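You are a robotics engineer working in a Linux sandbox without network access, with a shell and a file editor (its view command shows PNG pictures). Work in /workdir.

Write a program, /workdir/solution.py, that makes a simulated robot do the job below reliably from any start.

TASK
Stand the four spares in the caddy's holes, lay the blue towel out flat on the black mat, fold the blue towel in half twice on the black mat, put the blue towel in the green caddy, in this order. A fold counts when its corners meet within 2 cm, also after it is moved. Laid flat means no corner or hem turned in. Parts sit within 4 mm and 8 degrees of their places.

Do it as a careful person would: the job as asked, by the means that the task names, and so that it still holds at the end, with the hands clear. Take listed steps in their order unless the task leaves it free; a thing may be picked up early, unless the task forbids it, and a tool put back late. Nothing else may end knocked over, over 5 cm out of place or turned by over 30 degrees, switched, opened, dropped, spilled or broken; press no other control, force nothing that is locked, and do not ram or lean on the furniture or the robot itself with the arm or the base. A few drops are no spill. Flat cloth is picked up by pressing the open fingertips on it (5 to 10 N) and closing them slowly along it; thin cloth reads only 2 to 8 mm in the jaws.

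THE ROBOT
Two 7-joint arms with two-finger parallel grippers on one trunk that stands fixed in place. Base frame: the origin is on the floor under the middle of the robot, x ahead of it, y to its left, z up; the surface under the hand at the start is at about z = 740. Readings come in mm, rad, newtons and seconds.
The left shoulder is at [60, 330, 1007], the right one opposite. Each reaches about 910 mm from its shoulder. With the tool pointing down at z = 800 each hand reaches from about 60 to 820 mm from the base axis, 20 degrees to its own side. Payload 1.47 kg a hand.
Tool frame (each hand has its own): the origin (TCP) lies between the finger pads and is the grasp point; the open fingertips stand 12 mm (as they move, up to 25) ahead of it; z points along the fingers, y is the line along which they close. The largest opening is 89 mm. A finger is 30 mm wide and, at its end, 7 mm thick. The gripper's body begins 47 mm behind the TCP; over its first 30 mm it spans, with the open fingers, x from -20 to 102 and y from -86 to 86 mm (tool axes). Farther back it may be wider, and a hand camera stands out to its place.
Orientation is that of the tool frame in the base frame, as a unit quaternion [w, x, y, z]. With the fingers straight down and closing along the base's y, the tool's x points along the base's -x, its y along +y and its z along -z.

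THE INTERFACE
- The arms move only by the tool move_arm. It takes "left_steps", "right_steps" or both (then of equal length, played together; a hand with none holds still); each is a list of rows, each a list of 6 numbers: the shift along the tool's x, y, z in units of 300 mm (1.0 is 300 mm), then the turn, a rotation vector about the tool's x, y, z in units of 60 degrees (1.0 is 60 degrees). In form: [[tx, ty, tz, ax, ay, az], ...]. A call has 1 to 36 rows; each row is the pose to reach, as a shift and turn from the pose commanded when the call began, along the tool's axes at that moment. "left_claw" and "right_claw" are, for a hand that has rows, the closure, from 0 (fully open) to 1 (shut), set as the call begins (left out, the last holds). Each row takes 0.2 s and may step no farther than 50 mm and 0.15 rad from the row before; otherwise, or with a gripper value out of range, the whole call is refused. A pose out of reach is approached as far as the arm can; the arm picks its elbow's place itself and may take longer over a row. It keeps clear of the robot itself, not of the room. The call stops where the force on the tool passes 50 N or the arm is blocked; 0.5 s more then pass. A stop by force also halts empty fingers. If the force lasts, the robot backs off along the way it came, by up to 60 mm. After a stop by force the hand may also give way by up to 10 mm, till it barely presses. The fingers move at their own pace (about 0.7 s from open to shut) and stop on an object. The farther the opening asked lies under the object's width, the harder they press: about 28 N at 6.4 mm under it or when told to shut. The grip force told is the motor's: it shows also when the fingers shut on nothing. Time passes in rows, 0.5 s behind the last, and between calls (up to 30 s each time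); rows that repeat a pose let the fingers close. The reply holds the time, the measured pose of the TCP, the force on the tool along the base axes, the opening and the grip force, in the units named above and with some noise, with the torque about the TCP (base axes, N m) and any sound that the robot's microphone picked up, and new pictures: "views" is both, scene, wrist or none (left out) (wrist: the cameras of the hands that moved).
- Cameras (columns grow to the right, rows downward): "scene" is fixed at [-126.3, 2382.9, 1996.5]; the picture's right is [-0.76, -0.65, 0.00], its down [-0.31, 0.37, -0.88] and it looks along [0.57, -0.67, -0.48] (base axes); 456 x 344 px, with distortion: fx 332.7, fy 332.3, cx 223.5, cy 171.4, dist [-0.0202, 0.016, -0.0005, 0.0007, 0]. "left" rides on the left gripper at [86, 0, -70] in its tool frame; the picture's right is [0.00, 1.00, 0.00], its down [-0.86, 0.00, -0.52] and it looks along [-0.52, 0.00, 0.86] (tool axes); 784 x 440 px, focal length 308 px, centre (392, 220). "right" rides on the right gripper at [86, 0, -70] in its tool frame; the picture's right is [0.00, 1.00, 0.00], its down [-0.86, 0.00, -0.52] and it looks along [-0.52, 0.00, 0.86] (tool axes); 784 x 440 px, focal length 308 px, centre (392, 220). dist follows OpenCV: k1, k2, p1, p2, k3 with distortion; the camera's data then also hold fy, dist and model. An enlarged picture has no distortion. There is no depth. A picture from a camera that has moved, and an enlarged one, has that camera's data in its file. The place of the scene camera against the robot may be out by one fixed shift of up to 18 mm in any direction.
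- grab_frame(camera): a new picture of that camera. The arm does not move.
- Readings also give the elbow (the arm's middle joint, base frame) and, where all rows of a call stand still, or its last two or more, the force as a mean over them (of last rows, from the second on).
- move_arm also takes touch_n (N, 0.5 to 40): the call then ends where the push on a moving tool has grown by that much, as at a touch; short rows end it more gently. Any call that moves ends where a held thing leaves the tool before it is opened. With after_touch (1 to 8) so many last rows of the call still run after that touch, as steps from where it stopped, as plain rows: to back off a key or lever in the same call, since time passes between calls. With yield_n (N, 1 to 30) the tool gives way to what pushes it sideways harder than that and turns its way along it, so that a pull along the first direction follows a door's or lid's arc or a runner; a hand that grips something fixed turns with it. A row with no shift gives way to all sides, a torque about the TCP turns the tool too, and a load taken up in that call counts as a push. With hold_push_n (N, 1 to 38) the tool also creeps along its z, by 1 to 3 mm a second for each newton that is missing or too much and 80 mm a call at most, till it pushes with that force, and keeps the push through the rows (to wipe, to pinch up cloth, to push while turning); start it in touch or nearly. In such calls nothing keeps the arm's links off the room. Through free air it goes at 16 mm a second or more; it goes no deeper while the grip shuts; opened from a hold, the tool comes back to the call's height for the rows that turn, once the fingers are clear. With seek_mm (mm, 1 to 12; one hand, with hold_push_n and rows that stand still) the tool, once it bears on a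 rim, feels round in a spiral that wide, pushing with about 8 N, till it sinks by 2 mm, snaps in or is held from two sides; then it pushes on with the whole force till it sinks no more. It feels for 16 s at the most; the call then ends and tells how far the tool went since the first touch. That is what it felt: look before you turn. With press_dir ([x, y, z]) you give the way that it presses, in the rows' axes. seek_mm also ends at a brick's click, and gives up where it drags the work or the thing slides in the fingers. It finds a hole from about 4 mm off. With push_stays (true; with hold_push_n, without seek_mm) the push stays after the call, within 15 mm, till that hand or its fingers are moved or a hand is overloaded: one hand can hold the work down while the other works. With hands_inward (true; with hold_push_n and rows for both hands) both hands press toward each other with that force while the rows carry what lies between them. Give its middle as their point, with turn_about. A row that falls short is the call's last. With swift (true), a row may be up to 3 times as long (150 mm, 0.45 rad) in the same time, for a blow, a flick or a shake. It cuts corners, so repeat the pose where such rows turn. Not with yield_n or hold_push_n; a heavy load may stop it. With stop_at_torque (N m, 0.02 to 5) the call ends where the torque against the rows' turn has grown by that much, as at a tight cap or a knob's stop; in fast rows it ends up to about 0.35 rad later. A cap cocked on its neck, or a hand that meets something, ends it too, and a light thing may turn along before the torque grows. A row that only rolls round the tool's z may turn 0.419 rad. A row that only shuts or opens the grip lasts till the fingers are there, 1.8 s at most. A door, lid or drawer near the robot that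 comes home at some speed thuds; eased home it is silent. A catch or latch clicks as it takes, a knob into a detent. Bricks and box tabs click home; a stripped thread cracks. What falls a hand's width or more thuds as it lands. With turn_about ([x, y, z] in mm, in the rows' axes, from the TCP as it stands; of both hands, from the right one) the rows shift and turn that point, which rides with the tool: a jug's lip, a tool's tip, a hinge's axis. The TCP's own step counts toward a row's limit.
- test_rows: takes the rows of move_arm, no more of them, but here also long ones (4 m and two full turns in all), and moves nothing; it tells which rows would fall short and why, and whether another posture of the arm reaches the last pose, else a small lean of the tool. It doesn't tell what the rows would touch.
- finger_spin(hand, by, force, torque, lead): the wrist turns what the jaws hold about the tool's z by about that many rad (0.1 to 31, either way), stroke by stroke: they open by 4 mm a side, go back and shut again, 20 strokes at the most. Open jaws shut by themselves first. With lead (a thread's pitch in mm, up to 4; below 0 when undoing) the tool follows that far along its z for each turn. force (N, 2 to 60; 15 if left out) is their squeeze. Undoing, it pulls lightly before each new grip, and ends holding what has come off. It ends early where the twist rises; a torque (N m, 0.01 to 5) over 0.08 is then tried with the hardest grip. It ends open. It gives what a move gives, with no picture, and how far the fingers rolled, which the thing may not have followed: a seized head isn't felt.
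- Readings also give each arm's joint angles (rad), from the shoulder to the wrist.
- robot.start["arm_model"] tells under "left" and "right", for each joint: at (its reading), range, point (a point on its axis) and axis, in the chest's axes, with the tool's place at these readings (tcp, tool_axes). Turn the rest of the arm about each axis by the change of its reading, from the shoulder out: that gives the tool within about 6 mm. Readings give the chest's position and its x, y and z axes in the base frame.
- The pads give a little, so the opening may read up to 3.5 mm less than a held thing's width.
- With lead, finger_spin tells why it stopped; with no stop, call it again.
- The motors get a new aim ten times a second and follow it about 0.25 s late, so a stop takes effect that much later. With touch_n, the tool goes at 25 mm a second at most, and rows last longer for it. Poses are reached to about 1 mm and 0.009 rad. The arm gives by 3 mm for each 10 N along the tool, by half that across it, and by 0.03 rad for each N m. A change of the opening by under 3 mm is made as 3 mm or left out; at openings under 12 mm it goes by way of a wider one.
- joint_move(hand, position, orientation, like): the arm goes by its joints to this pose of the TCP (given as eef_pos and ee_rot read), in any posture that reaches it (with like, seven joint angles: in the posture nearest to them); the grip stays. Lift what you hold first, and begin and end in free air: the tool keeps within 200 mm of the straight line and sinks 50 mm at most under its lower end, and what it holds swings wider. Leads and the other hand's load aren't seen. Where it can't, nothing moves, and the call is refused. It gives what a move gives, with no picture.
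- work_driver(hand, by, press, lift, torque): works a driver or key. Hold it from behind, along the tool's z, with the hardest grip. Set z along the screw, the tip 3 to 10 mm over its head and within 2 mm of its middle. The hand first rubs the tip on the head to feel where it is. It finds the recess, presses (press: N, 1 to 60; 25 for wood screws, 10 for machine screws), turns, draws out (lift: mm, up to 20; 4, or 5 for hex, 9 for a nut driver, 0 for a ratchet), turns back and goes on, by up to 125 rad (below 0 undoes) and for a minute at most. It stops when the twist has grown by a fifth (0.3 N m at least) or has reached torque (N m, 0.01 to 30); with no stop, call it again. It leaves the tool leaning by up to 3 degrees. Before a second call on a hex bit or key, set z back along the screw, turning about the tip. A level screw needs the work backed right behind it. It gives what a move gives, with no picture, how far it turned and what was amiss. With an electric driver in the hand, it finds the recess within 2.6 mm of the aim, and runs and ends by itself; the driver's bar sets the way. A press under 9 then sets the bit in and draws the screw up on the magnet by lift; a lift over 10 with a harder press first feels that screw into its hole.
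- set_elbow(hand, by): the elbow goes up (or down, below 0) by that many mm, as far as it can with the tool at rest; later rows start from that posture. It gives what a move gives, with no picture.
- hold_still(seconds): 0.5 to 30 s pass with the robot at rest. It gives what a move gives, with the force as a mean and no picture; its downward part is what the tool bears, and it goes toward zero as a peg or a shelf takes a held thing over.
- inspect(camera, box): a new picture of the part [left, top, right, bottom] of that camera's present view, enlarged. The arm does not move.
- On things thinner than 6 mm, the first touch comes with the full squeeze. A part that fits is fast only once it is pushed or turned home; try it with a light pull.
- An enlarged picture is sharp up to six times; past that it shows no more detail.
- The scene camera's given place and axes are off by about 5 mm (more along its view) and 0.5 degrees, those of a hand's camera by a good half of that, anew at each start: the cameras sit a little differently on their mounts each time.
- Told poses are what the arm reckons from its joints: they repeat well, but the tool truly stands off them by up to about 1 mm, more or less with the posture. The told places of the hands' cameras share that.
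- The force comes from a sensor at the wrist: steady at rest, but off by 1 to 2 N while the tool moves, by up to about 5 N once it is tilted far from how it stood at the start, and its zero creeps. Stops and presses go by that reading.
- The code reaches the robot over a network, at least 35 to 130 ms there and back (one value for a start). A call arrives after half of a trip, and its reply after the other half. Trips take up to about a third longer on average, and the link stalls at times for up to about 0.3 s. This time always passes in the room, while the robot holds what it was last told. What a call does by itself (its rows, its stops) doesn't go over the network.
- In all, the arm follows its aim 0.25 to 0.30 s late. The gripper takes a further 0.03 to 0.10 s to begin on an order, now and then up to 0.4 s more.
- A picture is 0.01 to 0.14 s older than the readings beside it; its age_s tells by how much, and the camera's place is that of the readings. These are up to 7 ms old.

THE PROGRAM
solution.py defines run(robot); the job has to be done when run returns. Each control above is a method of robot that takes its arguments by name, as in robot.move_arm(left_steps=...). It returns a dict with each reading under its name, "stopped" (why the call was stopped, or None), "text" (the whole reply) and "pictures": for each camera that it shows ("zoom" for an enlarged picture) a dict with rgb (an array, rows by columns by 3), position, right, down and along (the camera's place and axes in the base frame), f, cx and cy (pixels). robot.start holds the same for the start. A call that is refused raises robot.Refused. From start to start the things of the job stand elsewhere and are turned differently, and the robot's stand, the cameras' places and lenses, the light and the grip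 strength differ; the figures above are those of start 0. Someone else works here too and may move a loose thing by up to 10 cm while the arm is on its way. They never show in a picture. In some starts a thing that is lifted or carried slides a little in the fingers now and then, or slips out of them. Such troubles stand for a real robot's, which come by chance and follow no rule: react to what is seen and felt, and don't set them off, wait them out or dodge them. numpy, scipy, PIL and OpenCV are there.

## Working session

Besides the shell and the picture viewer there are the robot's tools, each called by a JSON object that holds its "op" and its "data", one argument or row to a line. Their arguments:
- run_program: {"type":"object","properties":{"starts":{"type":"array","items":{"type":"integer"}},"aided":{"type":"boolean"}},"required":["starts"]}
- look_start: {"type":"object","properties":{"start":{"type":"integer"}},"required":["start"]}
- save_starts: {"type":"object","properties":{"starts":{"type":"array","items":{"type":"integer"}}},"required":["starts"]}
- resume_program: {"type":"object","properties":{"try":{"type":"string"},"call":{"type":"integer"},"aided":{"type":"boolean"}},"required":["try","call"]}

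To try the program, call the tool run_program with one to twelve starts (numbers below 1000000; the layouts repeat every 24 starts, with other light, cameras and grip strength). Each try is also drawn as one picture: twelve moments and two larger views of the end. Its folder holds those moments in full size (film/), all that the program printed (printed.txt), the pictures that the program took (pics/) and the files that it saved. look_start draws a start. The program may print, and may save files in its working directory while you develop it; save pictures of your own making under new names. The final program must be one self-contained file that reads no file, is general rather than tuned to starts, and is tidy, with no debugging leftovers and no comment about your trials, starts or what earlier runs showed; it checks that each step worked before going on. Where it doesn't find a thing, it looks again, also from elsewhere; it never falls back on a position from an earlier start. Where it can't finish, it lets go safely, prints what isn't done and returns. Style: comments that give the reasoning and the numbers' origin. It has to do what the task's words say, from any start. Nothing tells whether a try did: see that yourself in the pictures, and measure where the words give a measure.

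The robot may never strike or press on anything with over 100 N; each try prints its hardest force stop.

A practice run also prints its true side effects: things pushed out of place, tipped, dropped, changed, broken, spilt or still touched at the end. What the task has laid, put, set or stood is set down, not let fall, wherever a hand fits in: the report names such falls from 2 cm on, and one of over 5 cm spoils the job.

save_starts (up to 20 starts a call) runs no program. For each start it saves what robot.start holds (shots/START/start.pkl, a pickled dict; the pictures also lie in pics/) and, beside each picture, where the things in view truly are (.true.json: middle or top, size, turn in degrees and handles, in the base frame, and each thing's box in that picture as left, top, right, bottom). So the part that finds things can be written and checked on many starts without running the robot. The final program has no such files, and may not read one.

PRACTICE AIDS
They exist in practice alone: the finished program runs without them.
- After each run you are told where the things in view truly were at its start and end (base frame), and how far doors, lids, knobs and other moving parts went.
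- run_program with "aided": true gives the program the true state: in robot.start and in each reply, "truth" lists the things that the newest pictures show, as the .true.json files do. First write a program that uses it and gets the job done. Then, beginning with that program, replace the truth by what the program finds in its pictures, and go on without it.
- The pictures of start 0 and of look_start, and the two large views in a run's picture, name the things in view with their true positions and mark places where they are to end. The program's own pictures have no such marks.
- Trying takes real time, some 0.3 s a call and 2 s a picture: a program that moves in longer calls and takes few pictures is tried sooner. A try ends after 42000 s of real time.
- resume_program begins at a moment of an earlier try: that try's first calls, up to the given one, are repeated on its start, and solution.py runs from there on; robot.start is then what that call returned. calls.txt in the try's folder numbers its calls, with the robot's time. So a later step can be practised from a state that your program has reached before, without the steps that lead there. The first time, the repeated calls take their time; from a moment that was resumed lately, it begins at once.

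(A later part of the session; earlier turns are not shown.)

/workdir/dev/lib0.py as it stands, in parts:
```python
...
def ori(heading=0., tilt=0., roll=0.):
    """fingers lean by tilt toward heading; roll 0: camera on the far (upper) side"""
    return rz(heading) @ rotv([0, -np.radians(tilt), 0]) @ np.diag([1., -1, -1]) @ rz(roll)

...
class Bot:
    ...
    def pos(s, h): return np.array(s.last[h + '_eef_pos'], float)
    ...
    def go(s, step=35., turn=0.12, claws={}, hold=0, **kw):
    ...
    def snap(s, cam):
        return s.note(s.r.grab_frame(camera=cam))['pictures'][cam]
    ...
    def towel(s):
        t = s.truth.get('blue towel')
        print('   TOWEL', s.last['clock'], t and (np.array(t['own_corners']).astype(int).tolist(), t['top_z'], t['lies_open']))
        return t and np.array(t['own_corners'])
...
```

View /tmp/a.png

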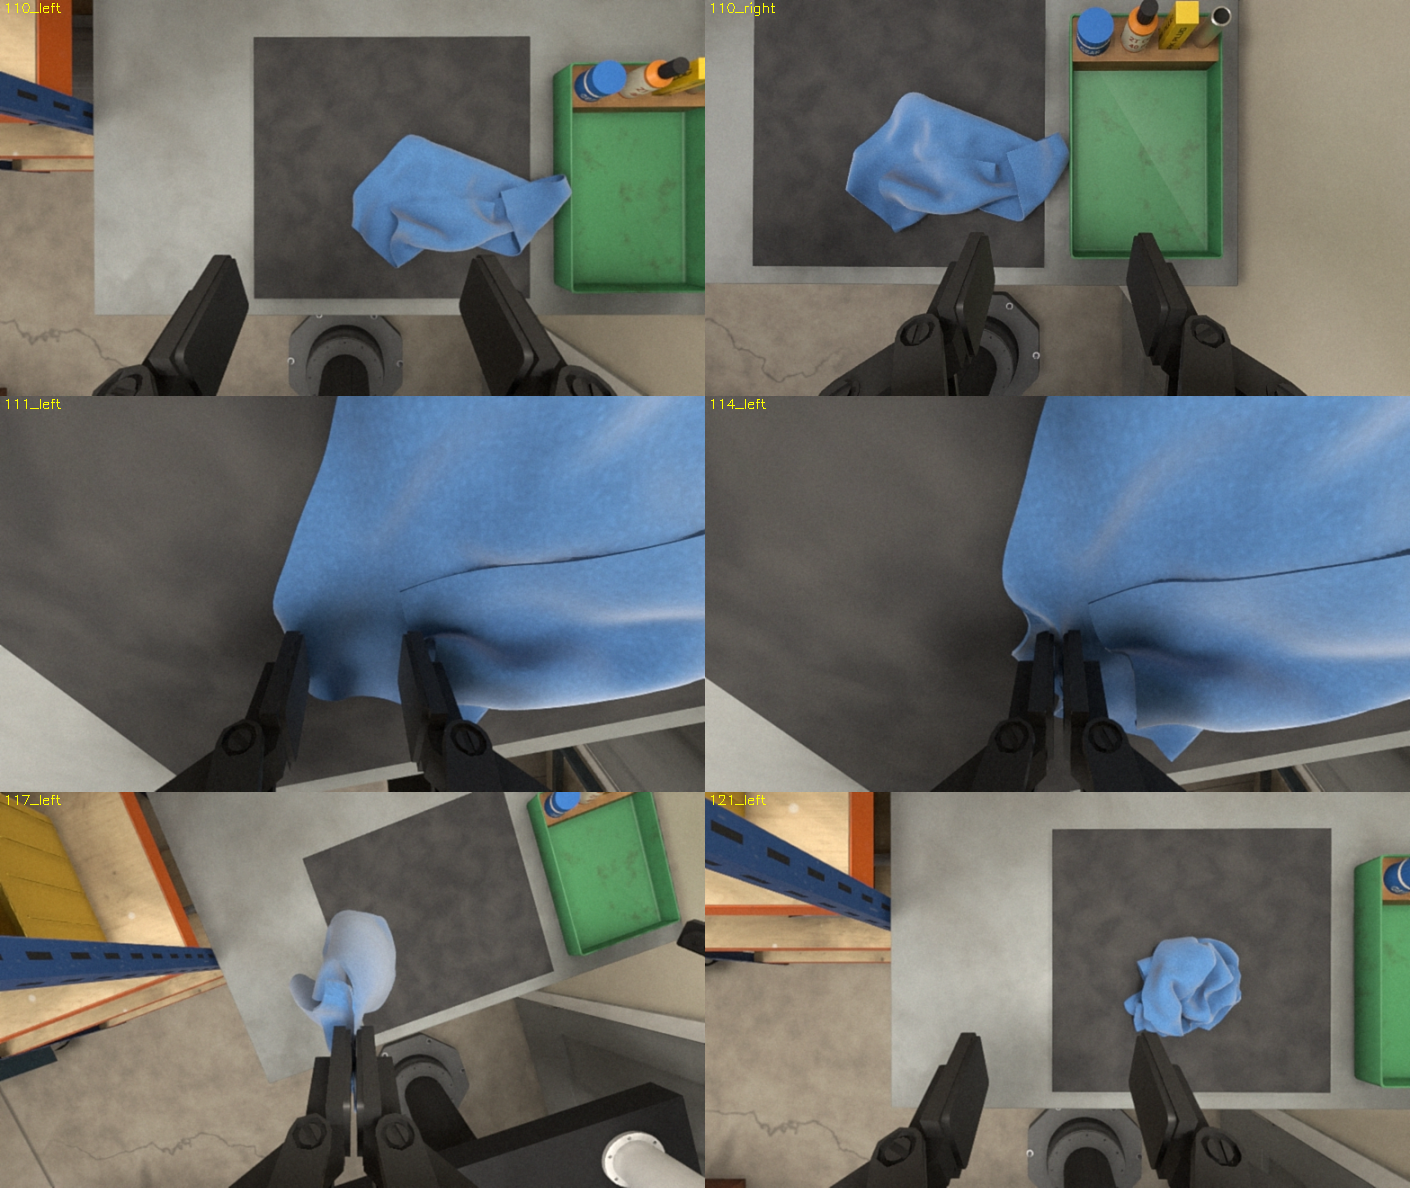

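```bash
cd /workdir; ls; ls dev runs; cat dev/lib0.py
```

```text
__pycache__
dev
pics
runs
shots
solution.py
start0
tab.py
dev:
crop.py
e1.py
e2.py
e3.py
e4.py
e5.py
e6.py
e7.py
e8.py
k1.py
k2.py
k3.py
k4.py
k5.py
lib0.py
mk.sh
sh.py
sim.py
viz.py

runs:
002_start1
004_start0
005_start0
006_start0
007_start0
008_start0
009_start0
010_start0
011_start0
import time
import numpy as np
import cv2
from scipy.spatial.transform import Rotation as Rot
np.set_printoptions(precision=1, suppress=True, linewidth=160)
UP = np.array([0., 0., 1.])

def unit(v):
    v = np.asarray(v, float); return v / np.linalg.norm(v)
def rotv(v): return Rot.from_rotvec(v).as_matrix()
def logr(R): return Rot.from_matrix(R).as_rotvec()
def rz(d): return rotv([0, 0, np.radians(d)])
def quat(R):
    x, y, z, w = Rot.from_matrix(R).as_quat(); return [float(w), float(x), float(y), float(z)]
def unquat(q): return Rot.from_quat([q[1], q[2], q[3], q[0]]).as_matrix()

def ori(heading=0., tilt=0., roll=0.):
    """fingers lean by tilt toward heading; roll 0: camera on the far (upper) side"""
    return rz(heading) @ rotv([0, -np.radians(tilt), 0]) @ np.diag([1., -1, -1]) @ rz(roll)

class Kin:
    def __init__(s, model, chest):
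        s.q0 = np.array(model['at']); s.lim = np.array(model['range'])
        s.pt = np.array(model['point']) + chest; s.ax = np.array([unit(a) for a in model['axis']])
        s.p0 = np.array(model['tcp']) + chest
        s.R0 = Rot.from_matrix(np.array(model['tool_axes']).T).as_matrix()
    def fk(s, q):
        Rs = Rot.from_rotvec(s.ax * (np.asarray(q) - s.q0)[:, None]).as_matrix()
        R = np.eye(3); t = np.zeros(3); pts = []; axs = []
        for i in range(7):
            pts.append(R @ s.pt[i] + t); axs.append(R @ s.ax[i])
            t = t + R @ (s.pt[i] - Rs[i] @ s.pt[i]); R = R @ Rs[i]
        return R @ s.p0 + t, R @ s.R0, np.array(pts), np.array(axs)
    def ik(s, p, R, q, it=100):
        q = np.array(q, float)
        for _ in range(it):
            P, Q, pts, axs = s.fk(q)
            e = np.r_[p - P, 200 * logr(R @ Q.T)]
            if np.linalg.norm(e) < 0.2: break
            J = np.vstack([np.cross(axs, P - pts).T, 200 * axs.T])
            d = J.T @ np.linalg.solve(J @ J.T + 100 * np.eye(6), e)
            q = np.clip(q + d * min(1, 0.3 / np.abs(d).max()), s.lim[:, 0] + .03, s.lim[:, 1] - .03)
        return q, np.linalg.norm(e)

class Bot:
    def __init__(s, robot):
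        s.r = robot; s.last = robot.start; s.truth = {}; s.verbose = False
        s.note(robot.start)
    def note(s, rep):
        if 'left_eef_pos' in rep: s.last = rep
        for t in rep.get('truth', None) or []:
            s.truth[t['name'] + ('T' if 'top' in t else '')] = t
        return rep
    def pos(s, h): return np.array(s.last[h + '_eef_pos'], float)
    def rot(s, h): return unquat(s.last[h + '_ee_rot'])
    def q(s, h): return np.array(s.last[h + '_joint angles'])
    def force(s, h): return np.array(s.last[h + '_ft_force'])
    def opening(s, h): return s.last[h + '_opening']
    def play(s, paths, claws={}, **kw):
        n = len(next(iter(paths.values())))
        for i in range(0, n, 36):
            a = {}
            for h, path in paths.items():
                p0, R0 = s.pos(h), s.rot(h)
                a[h + '_steps'] = [list(map(float, np.r_[R0.T @ (p - p0) / 300, logr(R0.T @ R) / np.radians(60)])) for p, R in path[i:i + 36]]
                if h in claws: a[h + '_claw'] = float(claws[h])
            rep = s.note(s.r.move_arm(**a, **kw))
            if rep['stopped']: break
        return rep
    def go(s, step=35., turn=0.12, claws={}, hold=0, **kw):
        goals = {h: kw.pop(h) for h in ('left', 'right') if h in kw}
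        goals = {h: (g if isinstance(g, list) else [g]) for h, g in goals.items()}
        cur = {h: (s.pos(h), s.rot(h)) for h in goals}
        paths = {h: [] for h in goals}
        for k in range(max(len(g) for g in goals.values())):
            nxt = {}
            for h, g in goals.items():
                p, R = g[min(k, len(g) - 1)]
                nxt[h] = (cur[h][0] if p is None else np.array(p, float), cur[h][1] if R is None else R)
            n = max(int(np.ceil(max(np.linalg.norm(nxt[h][0] - cur[h][0]) / step, np.linalg.norm(logr(cur[h][1].T @ nxt[h][1])) / turn, 1e-6))) for h in goals)
            for h in goals:
                w = logr(cur[h][1].T @ nxt[h][1])
                paths[h] += [(cur[h][0] + (nxt[h][0] - cur[h][0]) * i / n, cur[h][1] @ rotv(w * i / n)) for i in range(1, n + 1)]
            cur = nxt
        for h in paths: paths[h] += [paths[h][-1]] * hold
        rep = s.play(paths, claws, **kw)
        for h in goals:
            e = s.pos(h) - cur[h][0]; a = np.degrees(np.linalg.norm(logr(s.rot(h).T @ cur[h][1])))
            if rep['stopped'] or np.linalg.norm(e)>5 or a>2 or s.verbose: print(f"t={rep['clock']:.1f} {h} at {s.pos(h)} err {e} {a:.1f}deg open {s.opening(h)} F {s.force(h)} q {np.round(s.q(h),2).tolist()} stop={str(rep['stopped'])[:90]}")
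        return rep
    def jm(s, h, p, R, like=None):
        kw = {} if like is None else {'like': [float(x) for x in like]}
        rep = s.note(s.r.joint_move(hand=h, position=[float(x) for x in p], orientation=quat(R), **kw))
        print(f"t={rep['clock']:.1f} jm {h} at {s.pos(h)} q {s.q(h).tolist()} elbow {rep[h+'_elbow']} stop={rep['stopped']}")
        return rep
    def snap(s, cam):
        return s.note(s.r.grab_frame(camera=cam))['pictures'][cam]
    def zoom(s, cam, box):
        return s.note(s.r.inspect(camera=cam, box=[int(b) for b in box]))['pictures']['zoom']
    def towel(s):
        t = s.truth.get('blue towel')
        print('   TOWEL', s.last['clock'], t and (np.array(t['own_corners']).astype(int).tolist(), t['top_z'], t['lies_open']))
        return t and np.array(t['own_corners'])
    def grip(s, h, c, n=4, **kw):
        rep = s.play({h: [(s.pos(h), s.rot(h))] * n}, {h: c}, **kw)
        print(f"t={rep['clock']:.1f} grip {h} {c} open {s.opening(h)} f {rep[h+'_grip_force']} F {s.force(h)} at {s.pos(h)} stop={rep['stopped']}")
        return rep

def claw(o): return float(np.clip(1-o/88.8,0,1))
def tip(o): return 12+55*np.cos(np.arcsin((o/2-8.9)/55))-42.04
def pinch(b,h,xy,R,o=40,push=6,steps=1,zt=743,views='none'):
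    low=tip(o)*-R[2,2]+15*abs(R[2,0])
    c=np.array([*xy,zt],float); p=c-tip(o)*R[:,2]; p[2]=zt+low
    b.go(**{h:[(p+[0,0,70],R),(p+[0,0,14],R)]},claws={h:claw(o)},views=views)
    b.go(**{h:(p-[0,0,8],R)},step=5,touch_n=3)
    print('  touch at',b.pos(h)[2]-low,b.force(h))
    for k in range(1,steps+1):
        b.grip(h,claw(o*(1-k/steps)),n=2,hold_push_n=push,views=views if k==steps else 'none')
    return p
```

```bash
cd /workdir; cat dev/viz.py dev/sh.py dev/mk.sh dev/sim.py; cat dev/e3.py; cat runs/011_start0/calls.txt | tail -40
```

```text
import cv2,numpy as np,json,glob,os
def load(p):
    d=json.load(open(p.replace('.png','.json')))
    d={k:(np.array(v,float) if isinstance(v,list) else v) for k,v in d.items()}
    d['rgb']=cv2.imread(p)[:,:,::-1].copy()
    return d
def proj(c,P):
    d=np.asarray(P,float)-c['position']; z=d@c['along']
    return np.stack([c['cx']+c['f']*(d@c['right'])/z, c['cy']+c['f']*(d@c['down'])/z],-1)
def ray(c,uv):
    uv=np.asarray(uv,float)
    return c['along']+((uv[...,0]-c['cx'])/c['f'])[...,None]*c['right']+((uv[...,1]-c['cy'])/c['f'])[...,None]*c['down']
def onz(c,uv,z):
    r=ray(c,uv); return c['position']+r*((z-c['position'][2])/r[...,2])[...,None]
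def ortho(c,z,x0,x1,y0,y1,s=1.0,grid=50):
    # top = far x, left = +y
    xs=np.arange(x1,x0,-1/s); ys=np.arange(y1,y0,-1/s)
    X,Y=np.meshgrid(xs,ys,indexing='ij')
    uv=proj(c,np.stack([X,Y,np.full_like(X,z)],-1)).astype(np.float32)
    im=cv2.remap(c['rgb'],uv[...,0],uv[...,1],cv2.INTER_CUBIC)[:,:,::-1].copy()
    if grid:
        for x in range(int(np.ceil(x0/grid)*grid),int(x1)+1,grid):
            r=int((x1-x)*s); cv2.line(im,(0,r),(8,r),(0,255,255)); cv2.putText(im,str(x),(10,r+4),0,0.4,(0,255,255))
            for y in range(int(np.ceil(y0/grid)*grid),int(y1)+1,grid):
                cv2.circle(im,(int((y1-y)*s),r),1,(0,0,255),-1)
        for y in range(int(np.ceil(y0/grid)*grid),int(y1)+1,grid):
            q=int((y1-y)*s); cv2.putText(im,str(y),(q-12,12),0,0.4,(0,255,255))
    return im
def sheet(paths,out,cols=3,scale=0.6,label=True):
    ims=[]
    for p in paths:
        im=cv2.imread(p) if isinstance(p,str) else p
        W,H=int(784*scale),int(440*scale)
        k=min(W/im.shape[1],H/im.shape[0]); im=cv2.resize(im,None,fx=k,fy=k,interpolation=cv2.INTER_AREA)
        o=np.zeros((H,W,3),np.uint8); o[:min(H,im.shape[0]),:min(W,im.shape[1])]=im[:H,:W]
        if label and isinstance(p,str): cv2.putText(o,os.path.basename(p)[:-4],(3,12),0,0.45,(0,255,255))
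        ims.append(o)
    while len(ims)%cols: ims.append(np.zeros_like(ims[0]))
    cv2.imwrite(out,np.vstack([np.hstack(ims[i:i+cols]) for i in range(0,len(ims),cols)]))
import sys
from viz import *
run=sys.argv[1]
d=[x for x in glob.glob(f'/workdir/runs/{run}*')]
cols=int(sys.argv[2]) if len(sys.argv)>2 else 3
scale=float(sys.argv[3]) if len(sys.argv)>3 else 0.65
lo=int(sys.argv[4]) if len(sys.argv)>4 else 1
hi=int(sys.argv[5]) if len(sys.argv)>5 else 9999
ps=[p for p in sorted(glob.glob(d[0]+'/pics/*.png')) if 'scene' not in p and lo<=int(os.path.basename(p).split('_')[0])<=hi]
print(len(ps),[os.path.basename(p) for p in ps])
sheet(ps,'/tmp/a.png',cols,scale)
#!/bin/bash
cd /workdir/dev; cat "$@" > ../solution.py; python3 -m py_compile ../solution.py
from lib0 import *
import pickle
_st=pickle.load(open('/workdir/shots/0/start.pkl','rb'))
K={h:Kin(_st['arm_model'][h],np.array(_st['chest position'])) for h in ('left','right')}
def follow(h,q,p1,R1,n=20,say=True):
    k=K[h]; p0,R0=k.fk(q)[:2]; w=logr(R0.T@R1); em=0; ey=1e9; mv=0; wy=1e9
    for i in range(1,n+1):
        q1,e=k.ik(p0+(np.array(p1)-p0)*i/n,R0@rotv(w*i/n),q); mv+=np.abs(q1-q).max(); q=q1; em=max(em,e)
        pts=k.fk(q)[2]; ey=min(ey,pts[3][1],pts[2][1]); wy=min(wy,pts[4][1])
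    if say: print(h,np.round(p1),'q',np.round(q,2).tolist(),'err %.1f travel %.1f'%(em,mv),'elbow',pts[3].round(),'wrist',pts[4].round(),'min elbow y %.0f wrist y %.0f'%(ey,wy))
    return q
def claw(o): return float(np.clip(1-o/88.8,0,1))
def spares(b):
    HOLE={'grease pot':(794.5,-341),'oil phial':(794.5,-391),'plug carton':(794.5,-433.5),'tube spanner':(794.5,-473.5)}
    for name,w,zc,hp,hh in [('tube spanner',22,803,0,-20),('grease pot',40,791,30,0),('plug carton',24,808,10,0),('oil phial',32,803,10,0)]:
        t=b.truth[name]; c=np.array([*t['centre'][:2],zc],float)
        if name=='plug carton': hp=t['yaw']+90
        R=ori(hp,25); p=c-14*R[:,2]
        b.go(right=(p+[0,0,70],R),claws={'right':claw(w+20)})
        b.go(right=(p,R),step=20,hold=1)
        b.grip('right',claw(w-3),n=2)
        off=b.rot('right').T@(c-b.pos('right')); off[1]=0
        R2=ori(hh,25); c2=np.array([*HOLE[name],zc+29+6.]); p2=c2-R2@off
        b.go(right=[(p+[0,0,95],R),(p2+[-35,20,50],R2)],views='wrist')
        b.go(right=[(p2+[0,0,20],R2),(p2,R2)],views='wrist')
        b.go(right=(p2,R2),hold=1)
        r=b.go(right=(p2-[0,0,33],R2),step=4,touch_n=3)
        if r['stopped'] and b.pos('right')[2]>p2[2]-25:
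            r=b.play({'right':[(b.pos('right'),b.rot('right'))]*4},hold_push_n=6,seek_mm=4,press_dir=list(map(float,b.rot('right').T@-UP)),views='wrist')
            print(r['text'][:400],b.pos('right')-p2,r['clock'])
        b.grip('right',claw(w+6),n=2)
        b.go(right=(p2+[0,0,40],R2),views='wrist')
        b.go(right=(p2+[-60,60,70],R2))
def run(robot):
    b=Bot(robot)
    t0=time.time()
    b.jm('right',(520,-250,1050),ori(0,31),[0.0,-0.2,0.2,2.2,-0.2,0.5,0.4])
    b.jm('left',(520,200,1050),ori(0,31),[0.3,-0.2,0,2.2,-0.3,0.5,0.6])
    spares(b)
    b.go(right=((600,-200,1000),ori(0,31)),claws={'right':0},views='wrist')
    print('real',time.time()-t0)
51 113.0 s move_arm
52 115.8 s move_arm
53 118.2 s joint_move
54 120.3 s move_arm
55 122.5 s move_arm
56 124.9 s move_arm
57 129.3 s move_arm
58 129.3 s grab_frame
59 131.7 s move_arm
60 131.8 s grab_frame
61 134.3 s move_arm
62 135.7 s move_arm
63 138.1 s move_arm
64 140.2 s move_arm
65 140.3 s grab_frame
66 141.9 s move_arm
67 141.9 s grab_frame
68 145.1 s move_arm
69 148.1 s joint_move
70 148.1 s grab_frame
71 150.5 s move_arm
72 150.5 s grab_frame
73 152.9 s move_arm
74 152.9 s grab_frame
75 155.3 s move_arm
76 155.4 s grab_frame
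77 155.4 s grab_frame
78 157.8 s joint_move
79 164.1 s move_arm
80 165.5 s move_arm
81 169.1 s move_arm
82 171.4 s move_arm
83 172.9 s move_arm
84 178.7 s move_arm
85 182.1 s move_arm
86 182.1 s grab_frame
87 184.2 s move_arm
88 185.1 s move_arm
89 186.6 s move_arm
90 192.0 s move_arm
```

```bash
cd /workdir; cat dev/e8.py; cat dev/k4.py; cat runs/011_start0/printed.txt; ls runs/011_start0 runs/011_start0/pics; cat shots/0/pics/*left*.true.json | head -80
```

```text
def run(robot):
    b=Bot(robot); t0=time.time()
    R=ori(-20,0)
    p=pinch(b,'left',(625,-55),R,views='wrist')
    b.go(left=[(p+[0,0,100],R),((620,100,1200),ori(-20,25))],step=35); b.towel()
    print(b.opening('left'),time.time()-t0)
    T=b.towel(); b.snap('left'); T=b.towel(); L=b.pos('left')[2]-T[:,2].min(); print('L',L)
    z=743+L
    R=ori(-20,15)
    b.go(left=((620,-150,z+30),R),right=((480,-380,1000),ori(-15,20)),step=35)
    b.go(left=[((620,-100,z),R),((620,40,z-70),R),((620,200,z-200),R),((620,290,785),R)],step=35)
    b.grip('left',0.3,n=2)
    b.go(left=[((600,300,860),R),((610,100,1030),ori(0,31))],views='wrist'); b.towel()
    print('real',time.time()-t0)
from viz import *
from lib0 import *
from scipy.optimize import least_squares
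from scipy.ndimage import map_coordinates
def edge_pts(c,a,b,z,w=8,n=30):
    # strongest edge across the projected segment
    g=cv2.GaussianBlur(c['rgb'].astype(np.float32).mean(2),(0,0),0.8)
    P=np.linspace(np.r_[a,z],np.r_[b,z],n+2)[1:-1]; uv=proj(c,P); d=unit(uv[-1]-uv[0]); nr=np.array([-d[1],d[0]])
    out=[]
    t=np.arange(-w,w+.01,.25)
    for p in uv:
        if not(w+2<p[0]<782-w and w+2<p[1]<438-w): continue
        s=map_coordinates(g,(p[None]+t[:,None]*nr).T[::-1],order=3); gr=np.abs(np.gradient(s)); i=gr.argmax()
        if gr[i]>1.5: out.append(p+t[i]*nr+0.5)
    return np.array(out).reshape(-1,2)
d='../runs/004_start0/pics/'
cs=[load(d+n+'.png') for n in ['004_right','007_right','009_right','011_right']]+[load('../shots/0/pics/000_right.png')]
C=[(505,-280),(875,-280),(875,110),(505,110)]
obs=[(c,k,edge_pts(c,C[k],C[(k+1)%4],743)) for c in cs for k in range(4)]
def corr(c,x):
    B=np.array([c['right'],c['down'],c['along']]).T; B2=B@rotv(np.radians(x[3:]))
    return dict(c,position=c['position']+B@x[:3],right=B2[:,0],down=B2[:,1],along=B2[:,2])
def res(x):
    r=[]
    for c,k,e in obs:
        if len(e)==0: continue
        P=onz(corr(c,x),e,743); ax=1 if k%2==0 else 0
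        r.append(P[:,ax]-C[k][ax])
    return np.concatenate(r)
s=least_squares(res,np.zeros(6),loss='cauchy',f_scale=0.5); print(s.x.round(2).tolist(),np.median(np.abs(s.fun)))
for c in cs[:4]:
    c=corr(c,s.x); rgb=c['rgb'].astype(int)
    for z in (772,):
        im=ortho(c,z,760,830,-505,-305,6,10)
    cv2.imwrite('/tmp/h%d.png'%len(glob.glob('/tmp/h?.png')),im)
cv2.imwrite('/tmp/a.png',np.vstack([cv2.imread(f'/tmp/h{i}.png') for i in range(4)]))
t=172.9 left at [625.5 -55.6 769.7] err [ 0.5 -0.6 10.9] 0.2deg open 40.0 F [ 0.2 -0.5  1.1] q [0.38, 1.02, 0.38, 1.11, -0.36, 1.06, 0.41] stop=stopped in row 5 (left hand): the force on the tool changed by as much as was asked; the c
  touch at 745.8717347596937 [ 0.2 -0.5  1.1]
t=178.7 grip left 1.0 open 3.6 f 4.3 F [ 1.7 -0.5  5.8] at [627.2 -56.1 769.7] stop=None
   TOWEL 182.1 ([[618, 118, 965], [630, 97, 1160], [647, 121, 897], [650, 27, 817]], 1187.0, 0.16)
2.0 42.87037491798401
   TOWEL 182.1 ([[618, 118, 965], [630, 97, 1160], [647, 121, 897], [650, 27, 817]], 1187.0, 0.16)
   TOWEL 182.1 ([[616, 115, 965], [630, 98, 1160], [647, 119, 898], [653, 25, 818]], 1188.0, 0.16)
L 377.20000000000005
t=184.2 left at [ 620.   -57.9 1167. ] err [ 0.  92.1 16.8] 3.8deg open 2.0 F [0.3 0.  0.1] q [0.56, 0.82, 0.39, 0.36, -0.42, 1.67, 0.33] stop=None
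t=184.2 right at [ 500.3 -359.9 1000. ] err [20.3 20.1  0. ] 4.8deg open 62.8 F [ 0.6 -0.2 -0.3] q [-0.5, -0.42, 0.42, 2.46, 0.2, 0.68, -0.01] stop=None
t=185.1 left at [ 618.7  -64.5 1158.2] err [  -1.3 -354.5  373.2] 3.2deg open 2.0 F [ 0.3 -0.4 -0.6] q [0.56, 0.82, 0.39, 0.39, -0.41, 1.66, 0.34] stop=None
t=186.6 grip left 0.3 open 62.4 f 0.0 F [ 0.3 -0.3 -0.2] at [ 618.6  -64.5 1158. ] stop=None
   TOWEL 192.0 ([[609, -52, 750], [603, -37, 771], [649, -26, 747], [636, -115, 745]], 800.0, 0.18)
real 61.61806392669678
runs/011_start0:
calls.txt
film
film.png
pics
printed.txt
solution.py

runs/011_start0/pics:
110_left.json
110_left.png
110_right.json
110_right.png
111_left.json
111_left.png
114_left.json
114_left.png
117_left.json
117_left.png
121_left.json
121_left.png
{"time_s": 0.0, "things": [{"name": "grease pot", "centre": [671.0, -43.0, 770.0], "size": [41.0, 41.0, 54.0], "yaw": -97.0, "tilt": 0, "foot_top_z": [743.0, 797.0], "box": [265, 281, 299, 333]}, {"name": "oil phial", "centre": [623.0, -106.0, 785.0], "size": [32.0, 32.0, 84.0], "yaw": -69.0, "tilt": 0, "foot_top_z": [743.0, 827.0], "box": [187, 255, 243, 319]}, {"name": "plug carton", "centre": [727.0, -104.0, 780.0], "size": [24.0, 24.0, 75.0], "yaw": -80.0, "tilt": 0, "foot_top_z": [743.0, 818.0]}, {"name": "tube spanner", "centre": [583.0, -192.0, 778.0], "size": [22.0, 22.0, 70.0], "yaw": -89.0, "tilt": 0, "foot_top_z": [743.0, 813.0], "box": [99, 232, 163, 284]}, {"name": "blue towel", "centre": [727.0, 218.0, 759.0], "corners": [[702.0, 298.0, 767.0], [673.0, 145.0, 742.0], [753.0, 146.0, 757.0], [830.0, 277.0, 741.0]], "top_z": 798.0, "own_corners": [[699.0, 221.0, 741.0], [672.0, 152.0, 765.0], [665.0, 182.0, 772.0], [830.0, 277.0, 741.0]], "lies_open": 0.23, "box": [409, 280, 520, 371]}, {"name":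 "black mat", "top": [690.0, -85.0, 743.0], "size": [390.0, 370.0], "yaw": -90.0}, {"name": "green caddy", "top": [648.0, -405.0, 744.0], "size": [178.0, 236.0], "yaw": -90.0}, {"name": "green caddy", "centre": [675.0, -405.0, 757.0], "size": [186.0, 300.0, 34.0], "yaw": -90.0, "tilt": 0, "foot_top_z": [740.0, 774.0], "box": [0, 198, 140, 377]}]}
```

View /workdir/start0/pics/000_left.png

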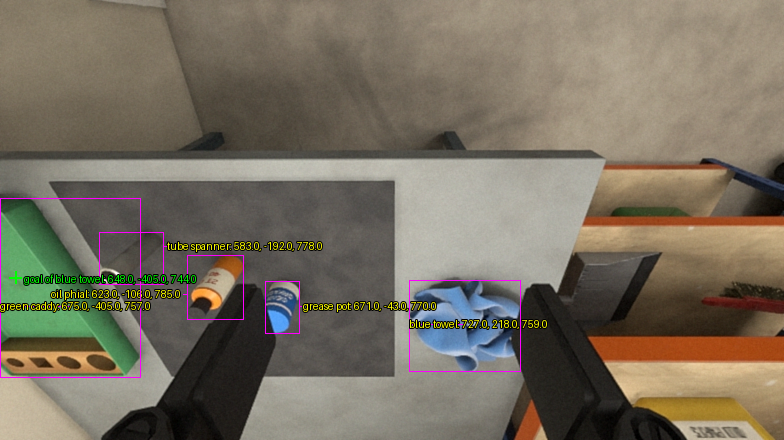

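```bash
cd /workdir/dev; cat > lib1.py <<'EOF'

def proj(c,P):
    d=np.asarray(P,float)-np.array(c['position']); z=d@np.array(c['along'])
    return np.stack([c['cx']+c['f']*(d@np.array(c['right']))/z, c['cy']+c['f']*(d@np.array(c['down']))/z],-1)
X0,X1,Y0,Y1=440,1000,-320,400
def ortho(c,z=745):
    X,Y=np.meshgrid(np.arange(X1,X0,-1.),np.arange(Y1,Y0,-1.),indexing='ij')
    uv=(proj(c,np.stack([X,Y,np.full_like(X,z)],-1))-0.5).astype(np.float32)
    return cv2.remap(np.ascontiguousarray(c['rgb']),uv[...,0],uv[...,1],cv2.INTER_CUBIC)
def blue(im):
    f=cv2.GaussianBlur(im.astype(np.float32),(0,0),1.0)
    return ((f[...,2]-f[...,0])/(f[...,2]+f[...,0]+20)>0.09)&(f[...,2]>45)
def outline(im):
    m=cv2.morphologyEx(blue(im).astype(np.uint8),cv2.MORPH_OPEN,np.ones((3,3)))
    cs,_=cv2.findContours(m,cv2.RETR_EXTERNAL,cv2.CHAIN_APPROX_NONE)
    c=max(cs,key=cv2.contourArea)
    v=cv2.approxPolyDP(c,5,True)[:,0]
    return np.c_[X1-v[:,1],Y1-v[:,0]].astype(float),cv2.contourArea(c)
_n=[0]
def top(b,h,pic=None,name=''):
    c=pic or b.snap(h); im=ortho(c); v,area=outline(im); o=im[:,:,::-1].copy()
    for x in range(450,1000,50):
        cv2.putText(o,str(x),(0,X1-x+4),0,0.35,(0,255,255))
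        for y in range(-300,400,50): cv2.circle(o,(Y1-y,X1-x),1,(0,255,255),-1)
    for y in range(-300,400,50): cv2.putText(o,str(y),(Y1-y-10,10),0,0.35,(0,255,255))
    t=b.truth.get('blue towel')
    if t:
        for i,p in enumerate(t['own_corners']):
            q=(int(Y1-p[1]),int(X1-p[0])); cv2.circle(o,q,3,(0,0,255),1); cv2.putText(o,'%d:%d'%(i,p[2]-743),(q[0]+4,q[1]),0,0.4,(0,0,255))
    _n[0]+=1; cv2.putText(o,'%d %s t=%.0f'%(_n[0],name,b.last['clock']),(40,550),0,0.5,(0,255,0))
    cv2.imwrite('top%02d.png'%_n[0],o); b.towel()
    print('  outline',v.astype(int).tolist(),'side %.0f'%area**.5)
    return v
EOF
cat > e9.py <<'EOF'
def run(robot):
    b=Bot(robot); t0=time.time()
    print(b.pos('right'),b.q('right'),b.q('left'))
    b.go(left=((590,-50,1170),ori(-35,42)),right=((500,-380,1050),ori(0,31)),claws={'right':0},hold=3)
    b.go(left=[((600,70,1080),ori(-35,35)),((610,300,800),ori(-40,25))],step=48); 
    r=b.go(right=((560,-20,1050),ori(0,31)),views='wrist')
    top(b,'right',r['pictures']['right'])
    print('real',time.time()-t0)
EOF
./mk.sh lib0.py lib1.py e9.py
```

```text
(no output)
```

{"op": "resume_program", "data": {
  "try": "011_start0",
  "call": 86,
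  "aided": true
}}

```text
start 0: the program ran to its end; ended at 191 s after 3 calls; force stops 0; side effects: shop towel is still touched; picture: runs/012_start0/film.png
truly, at the start (base frame, mm): grease pot middle [671.0, -43.0, 770.0], turned -97.0 degrees; oil phial middle [623.0, -106.0, 785.0], turned -69.0 degrees; plug carton middle [727.0, -104.0, 780.0], turned -80.0 degrees; tube spanner middle [583.0, -192.0, 778.0], turned -89.0 degrees; blue towel middle [727.0, 218.0, 759.0], its own corners [[699.0, 221.0, 741.0], [672.0, 152.0, 765.0], [665.0, 182.0, 772.0], [830.0, 277.0, 741.0]], 23% lying open; black mat top [690.0, -85.0, 743.0], turned -90.0 degrees; green caddy top [648.0, -405.0, 744.0], turned -90.0 degrees; green caddy middle [675.0, -405.0, 757.0], turned -90.0 degrees
truly, at the end (base frame, mm): grease pot middle [793.0, -340.0, 771.0], turned -102.0 degrees; oil phial middle [793.0, -391.0, 786.0], turned -77.0 degrees; plug carton middle [794.0, -434.0, 781.0], turned -90.0 degrees; tube spanner middle [794.0, -473.0, 779.0], turned -108.0 degrees; blue towel middle [622.0, 139.0, 762.0], its own corners [[610.0, 188.0, 741.0], [619.0, 296.0, 765.0], [647.0, 120.0, 745.0], [577.0, -18.0, 745.0]], 37% lying open; black mat top [690.0, -85.0, 743.0], turned -90.0 degrees; green caddy top [647.0, -406.0, 744.0], turned -90.0 degrees; parts bin middle [948.0, 550.0, 860.0], turned -90.0 degrees
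[ 560.  -299.4 1000.2] [-0.4 -0.3  0.5  2.4  0.2  0.4 -0.1] [ 0.   0.2  0.4  1.3 -0.1  1.2  0.1]
   TOWEL 191.2 ([[610, 188, 741], [619, 296, 765], [647, 120, 745], [577, -18, 745]], 804.0, 0.37)
  outline [[639, -32], [668, -5], [687, 37], [688, 129], [670, 157], [671, 213], [650, 286], [651, 308], [629, 316], [624, 304], [614, 305], [593, 325], [578, 290], [563, 110], [577, 47], [556, 30], [578, 15], [578, -23]] side 185
real 34.50517272949219
```

```bash
cd /workdir; ls runs/012_start0 runs/012_start0/pics runs/012_start0/film
```

```text
runs/012_start0:
calls.txt
film
film.png
pics
printed.txt
solution.py
top01.png

runs/012_start0/film:
00_155s.png
01_155s.png
02_164s.png
03_164s.png
04_164s.png
05_173s.png
06_173s.png
07_182s.png
08_182s.png
09_182s.png
10_191s.png
11_191s.png

runs/012_start0/pics:
118_left.json
118_left.png
121_right.json
121_right.png
```

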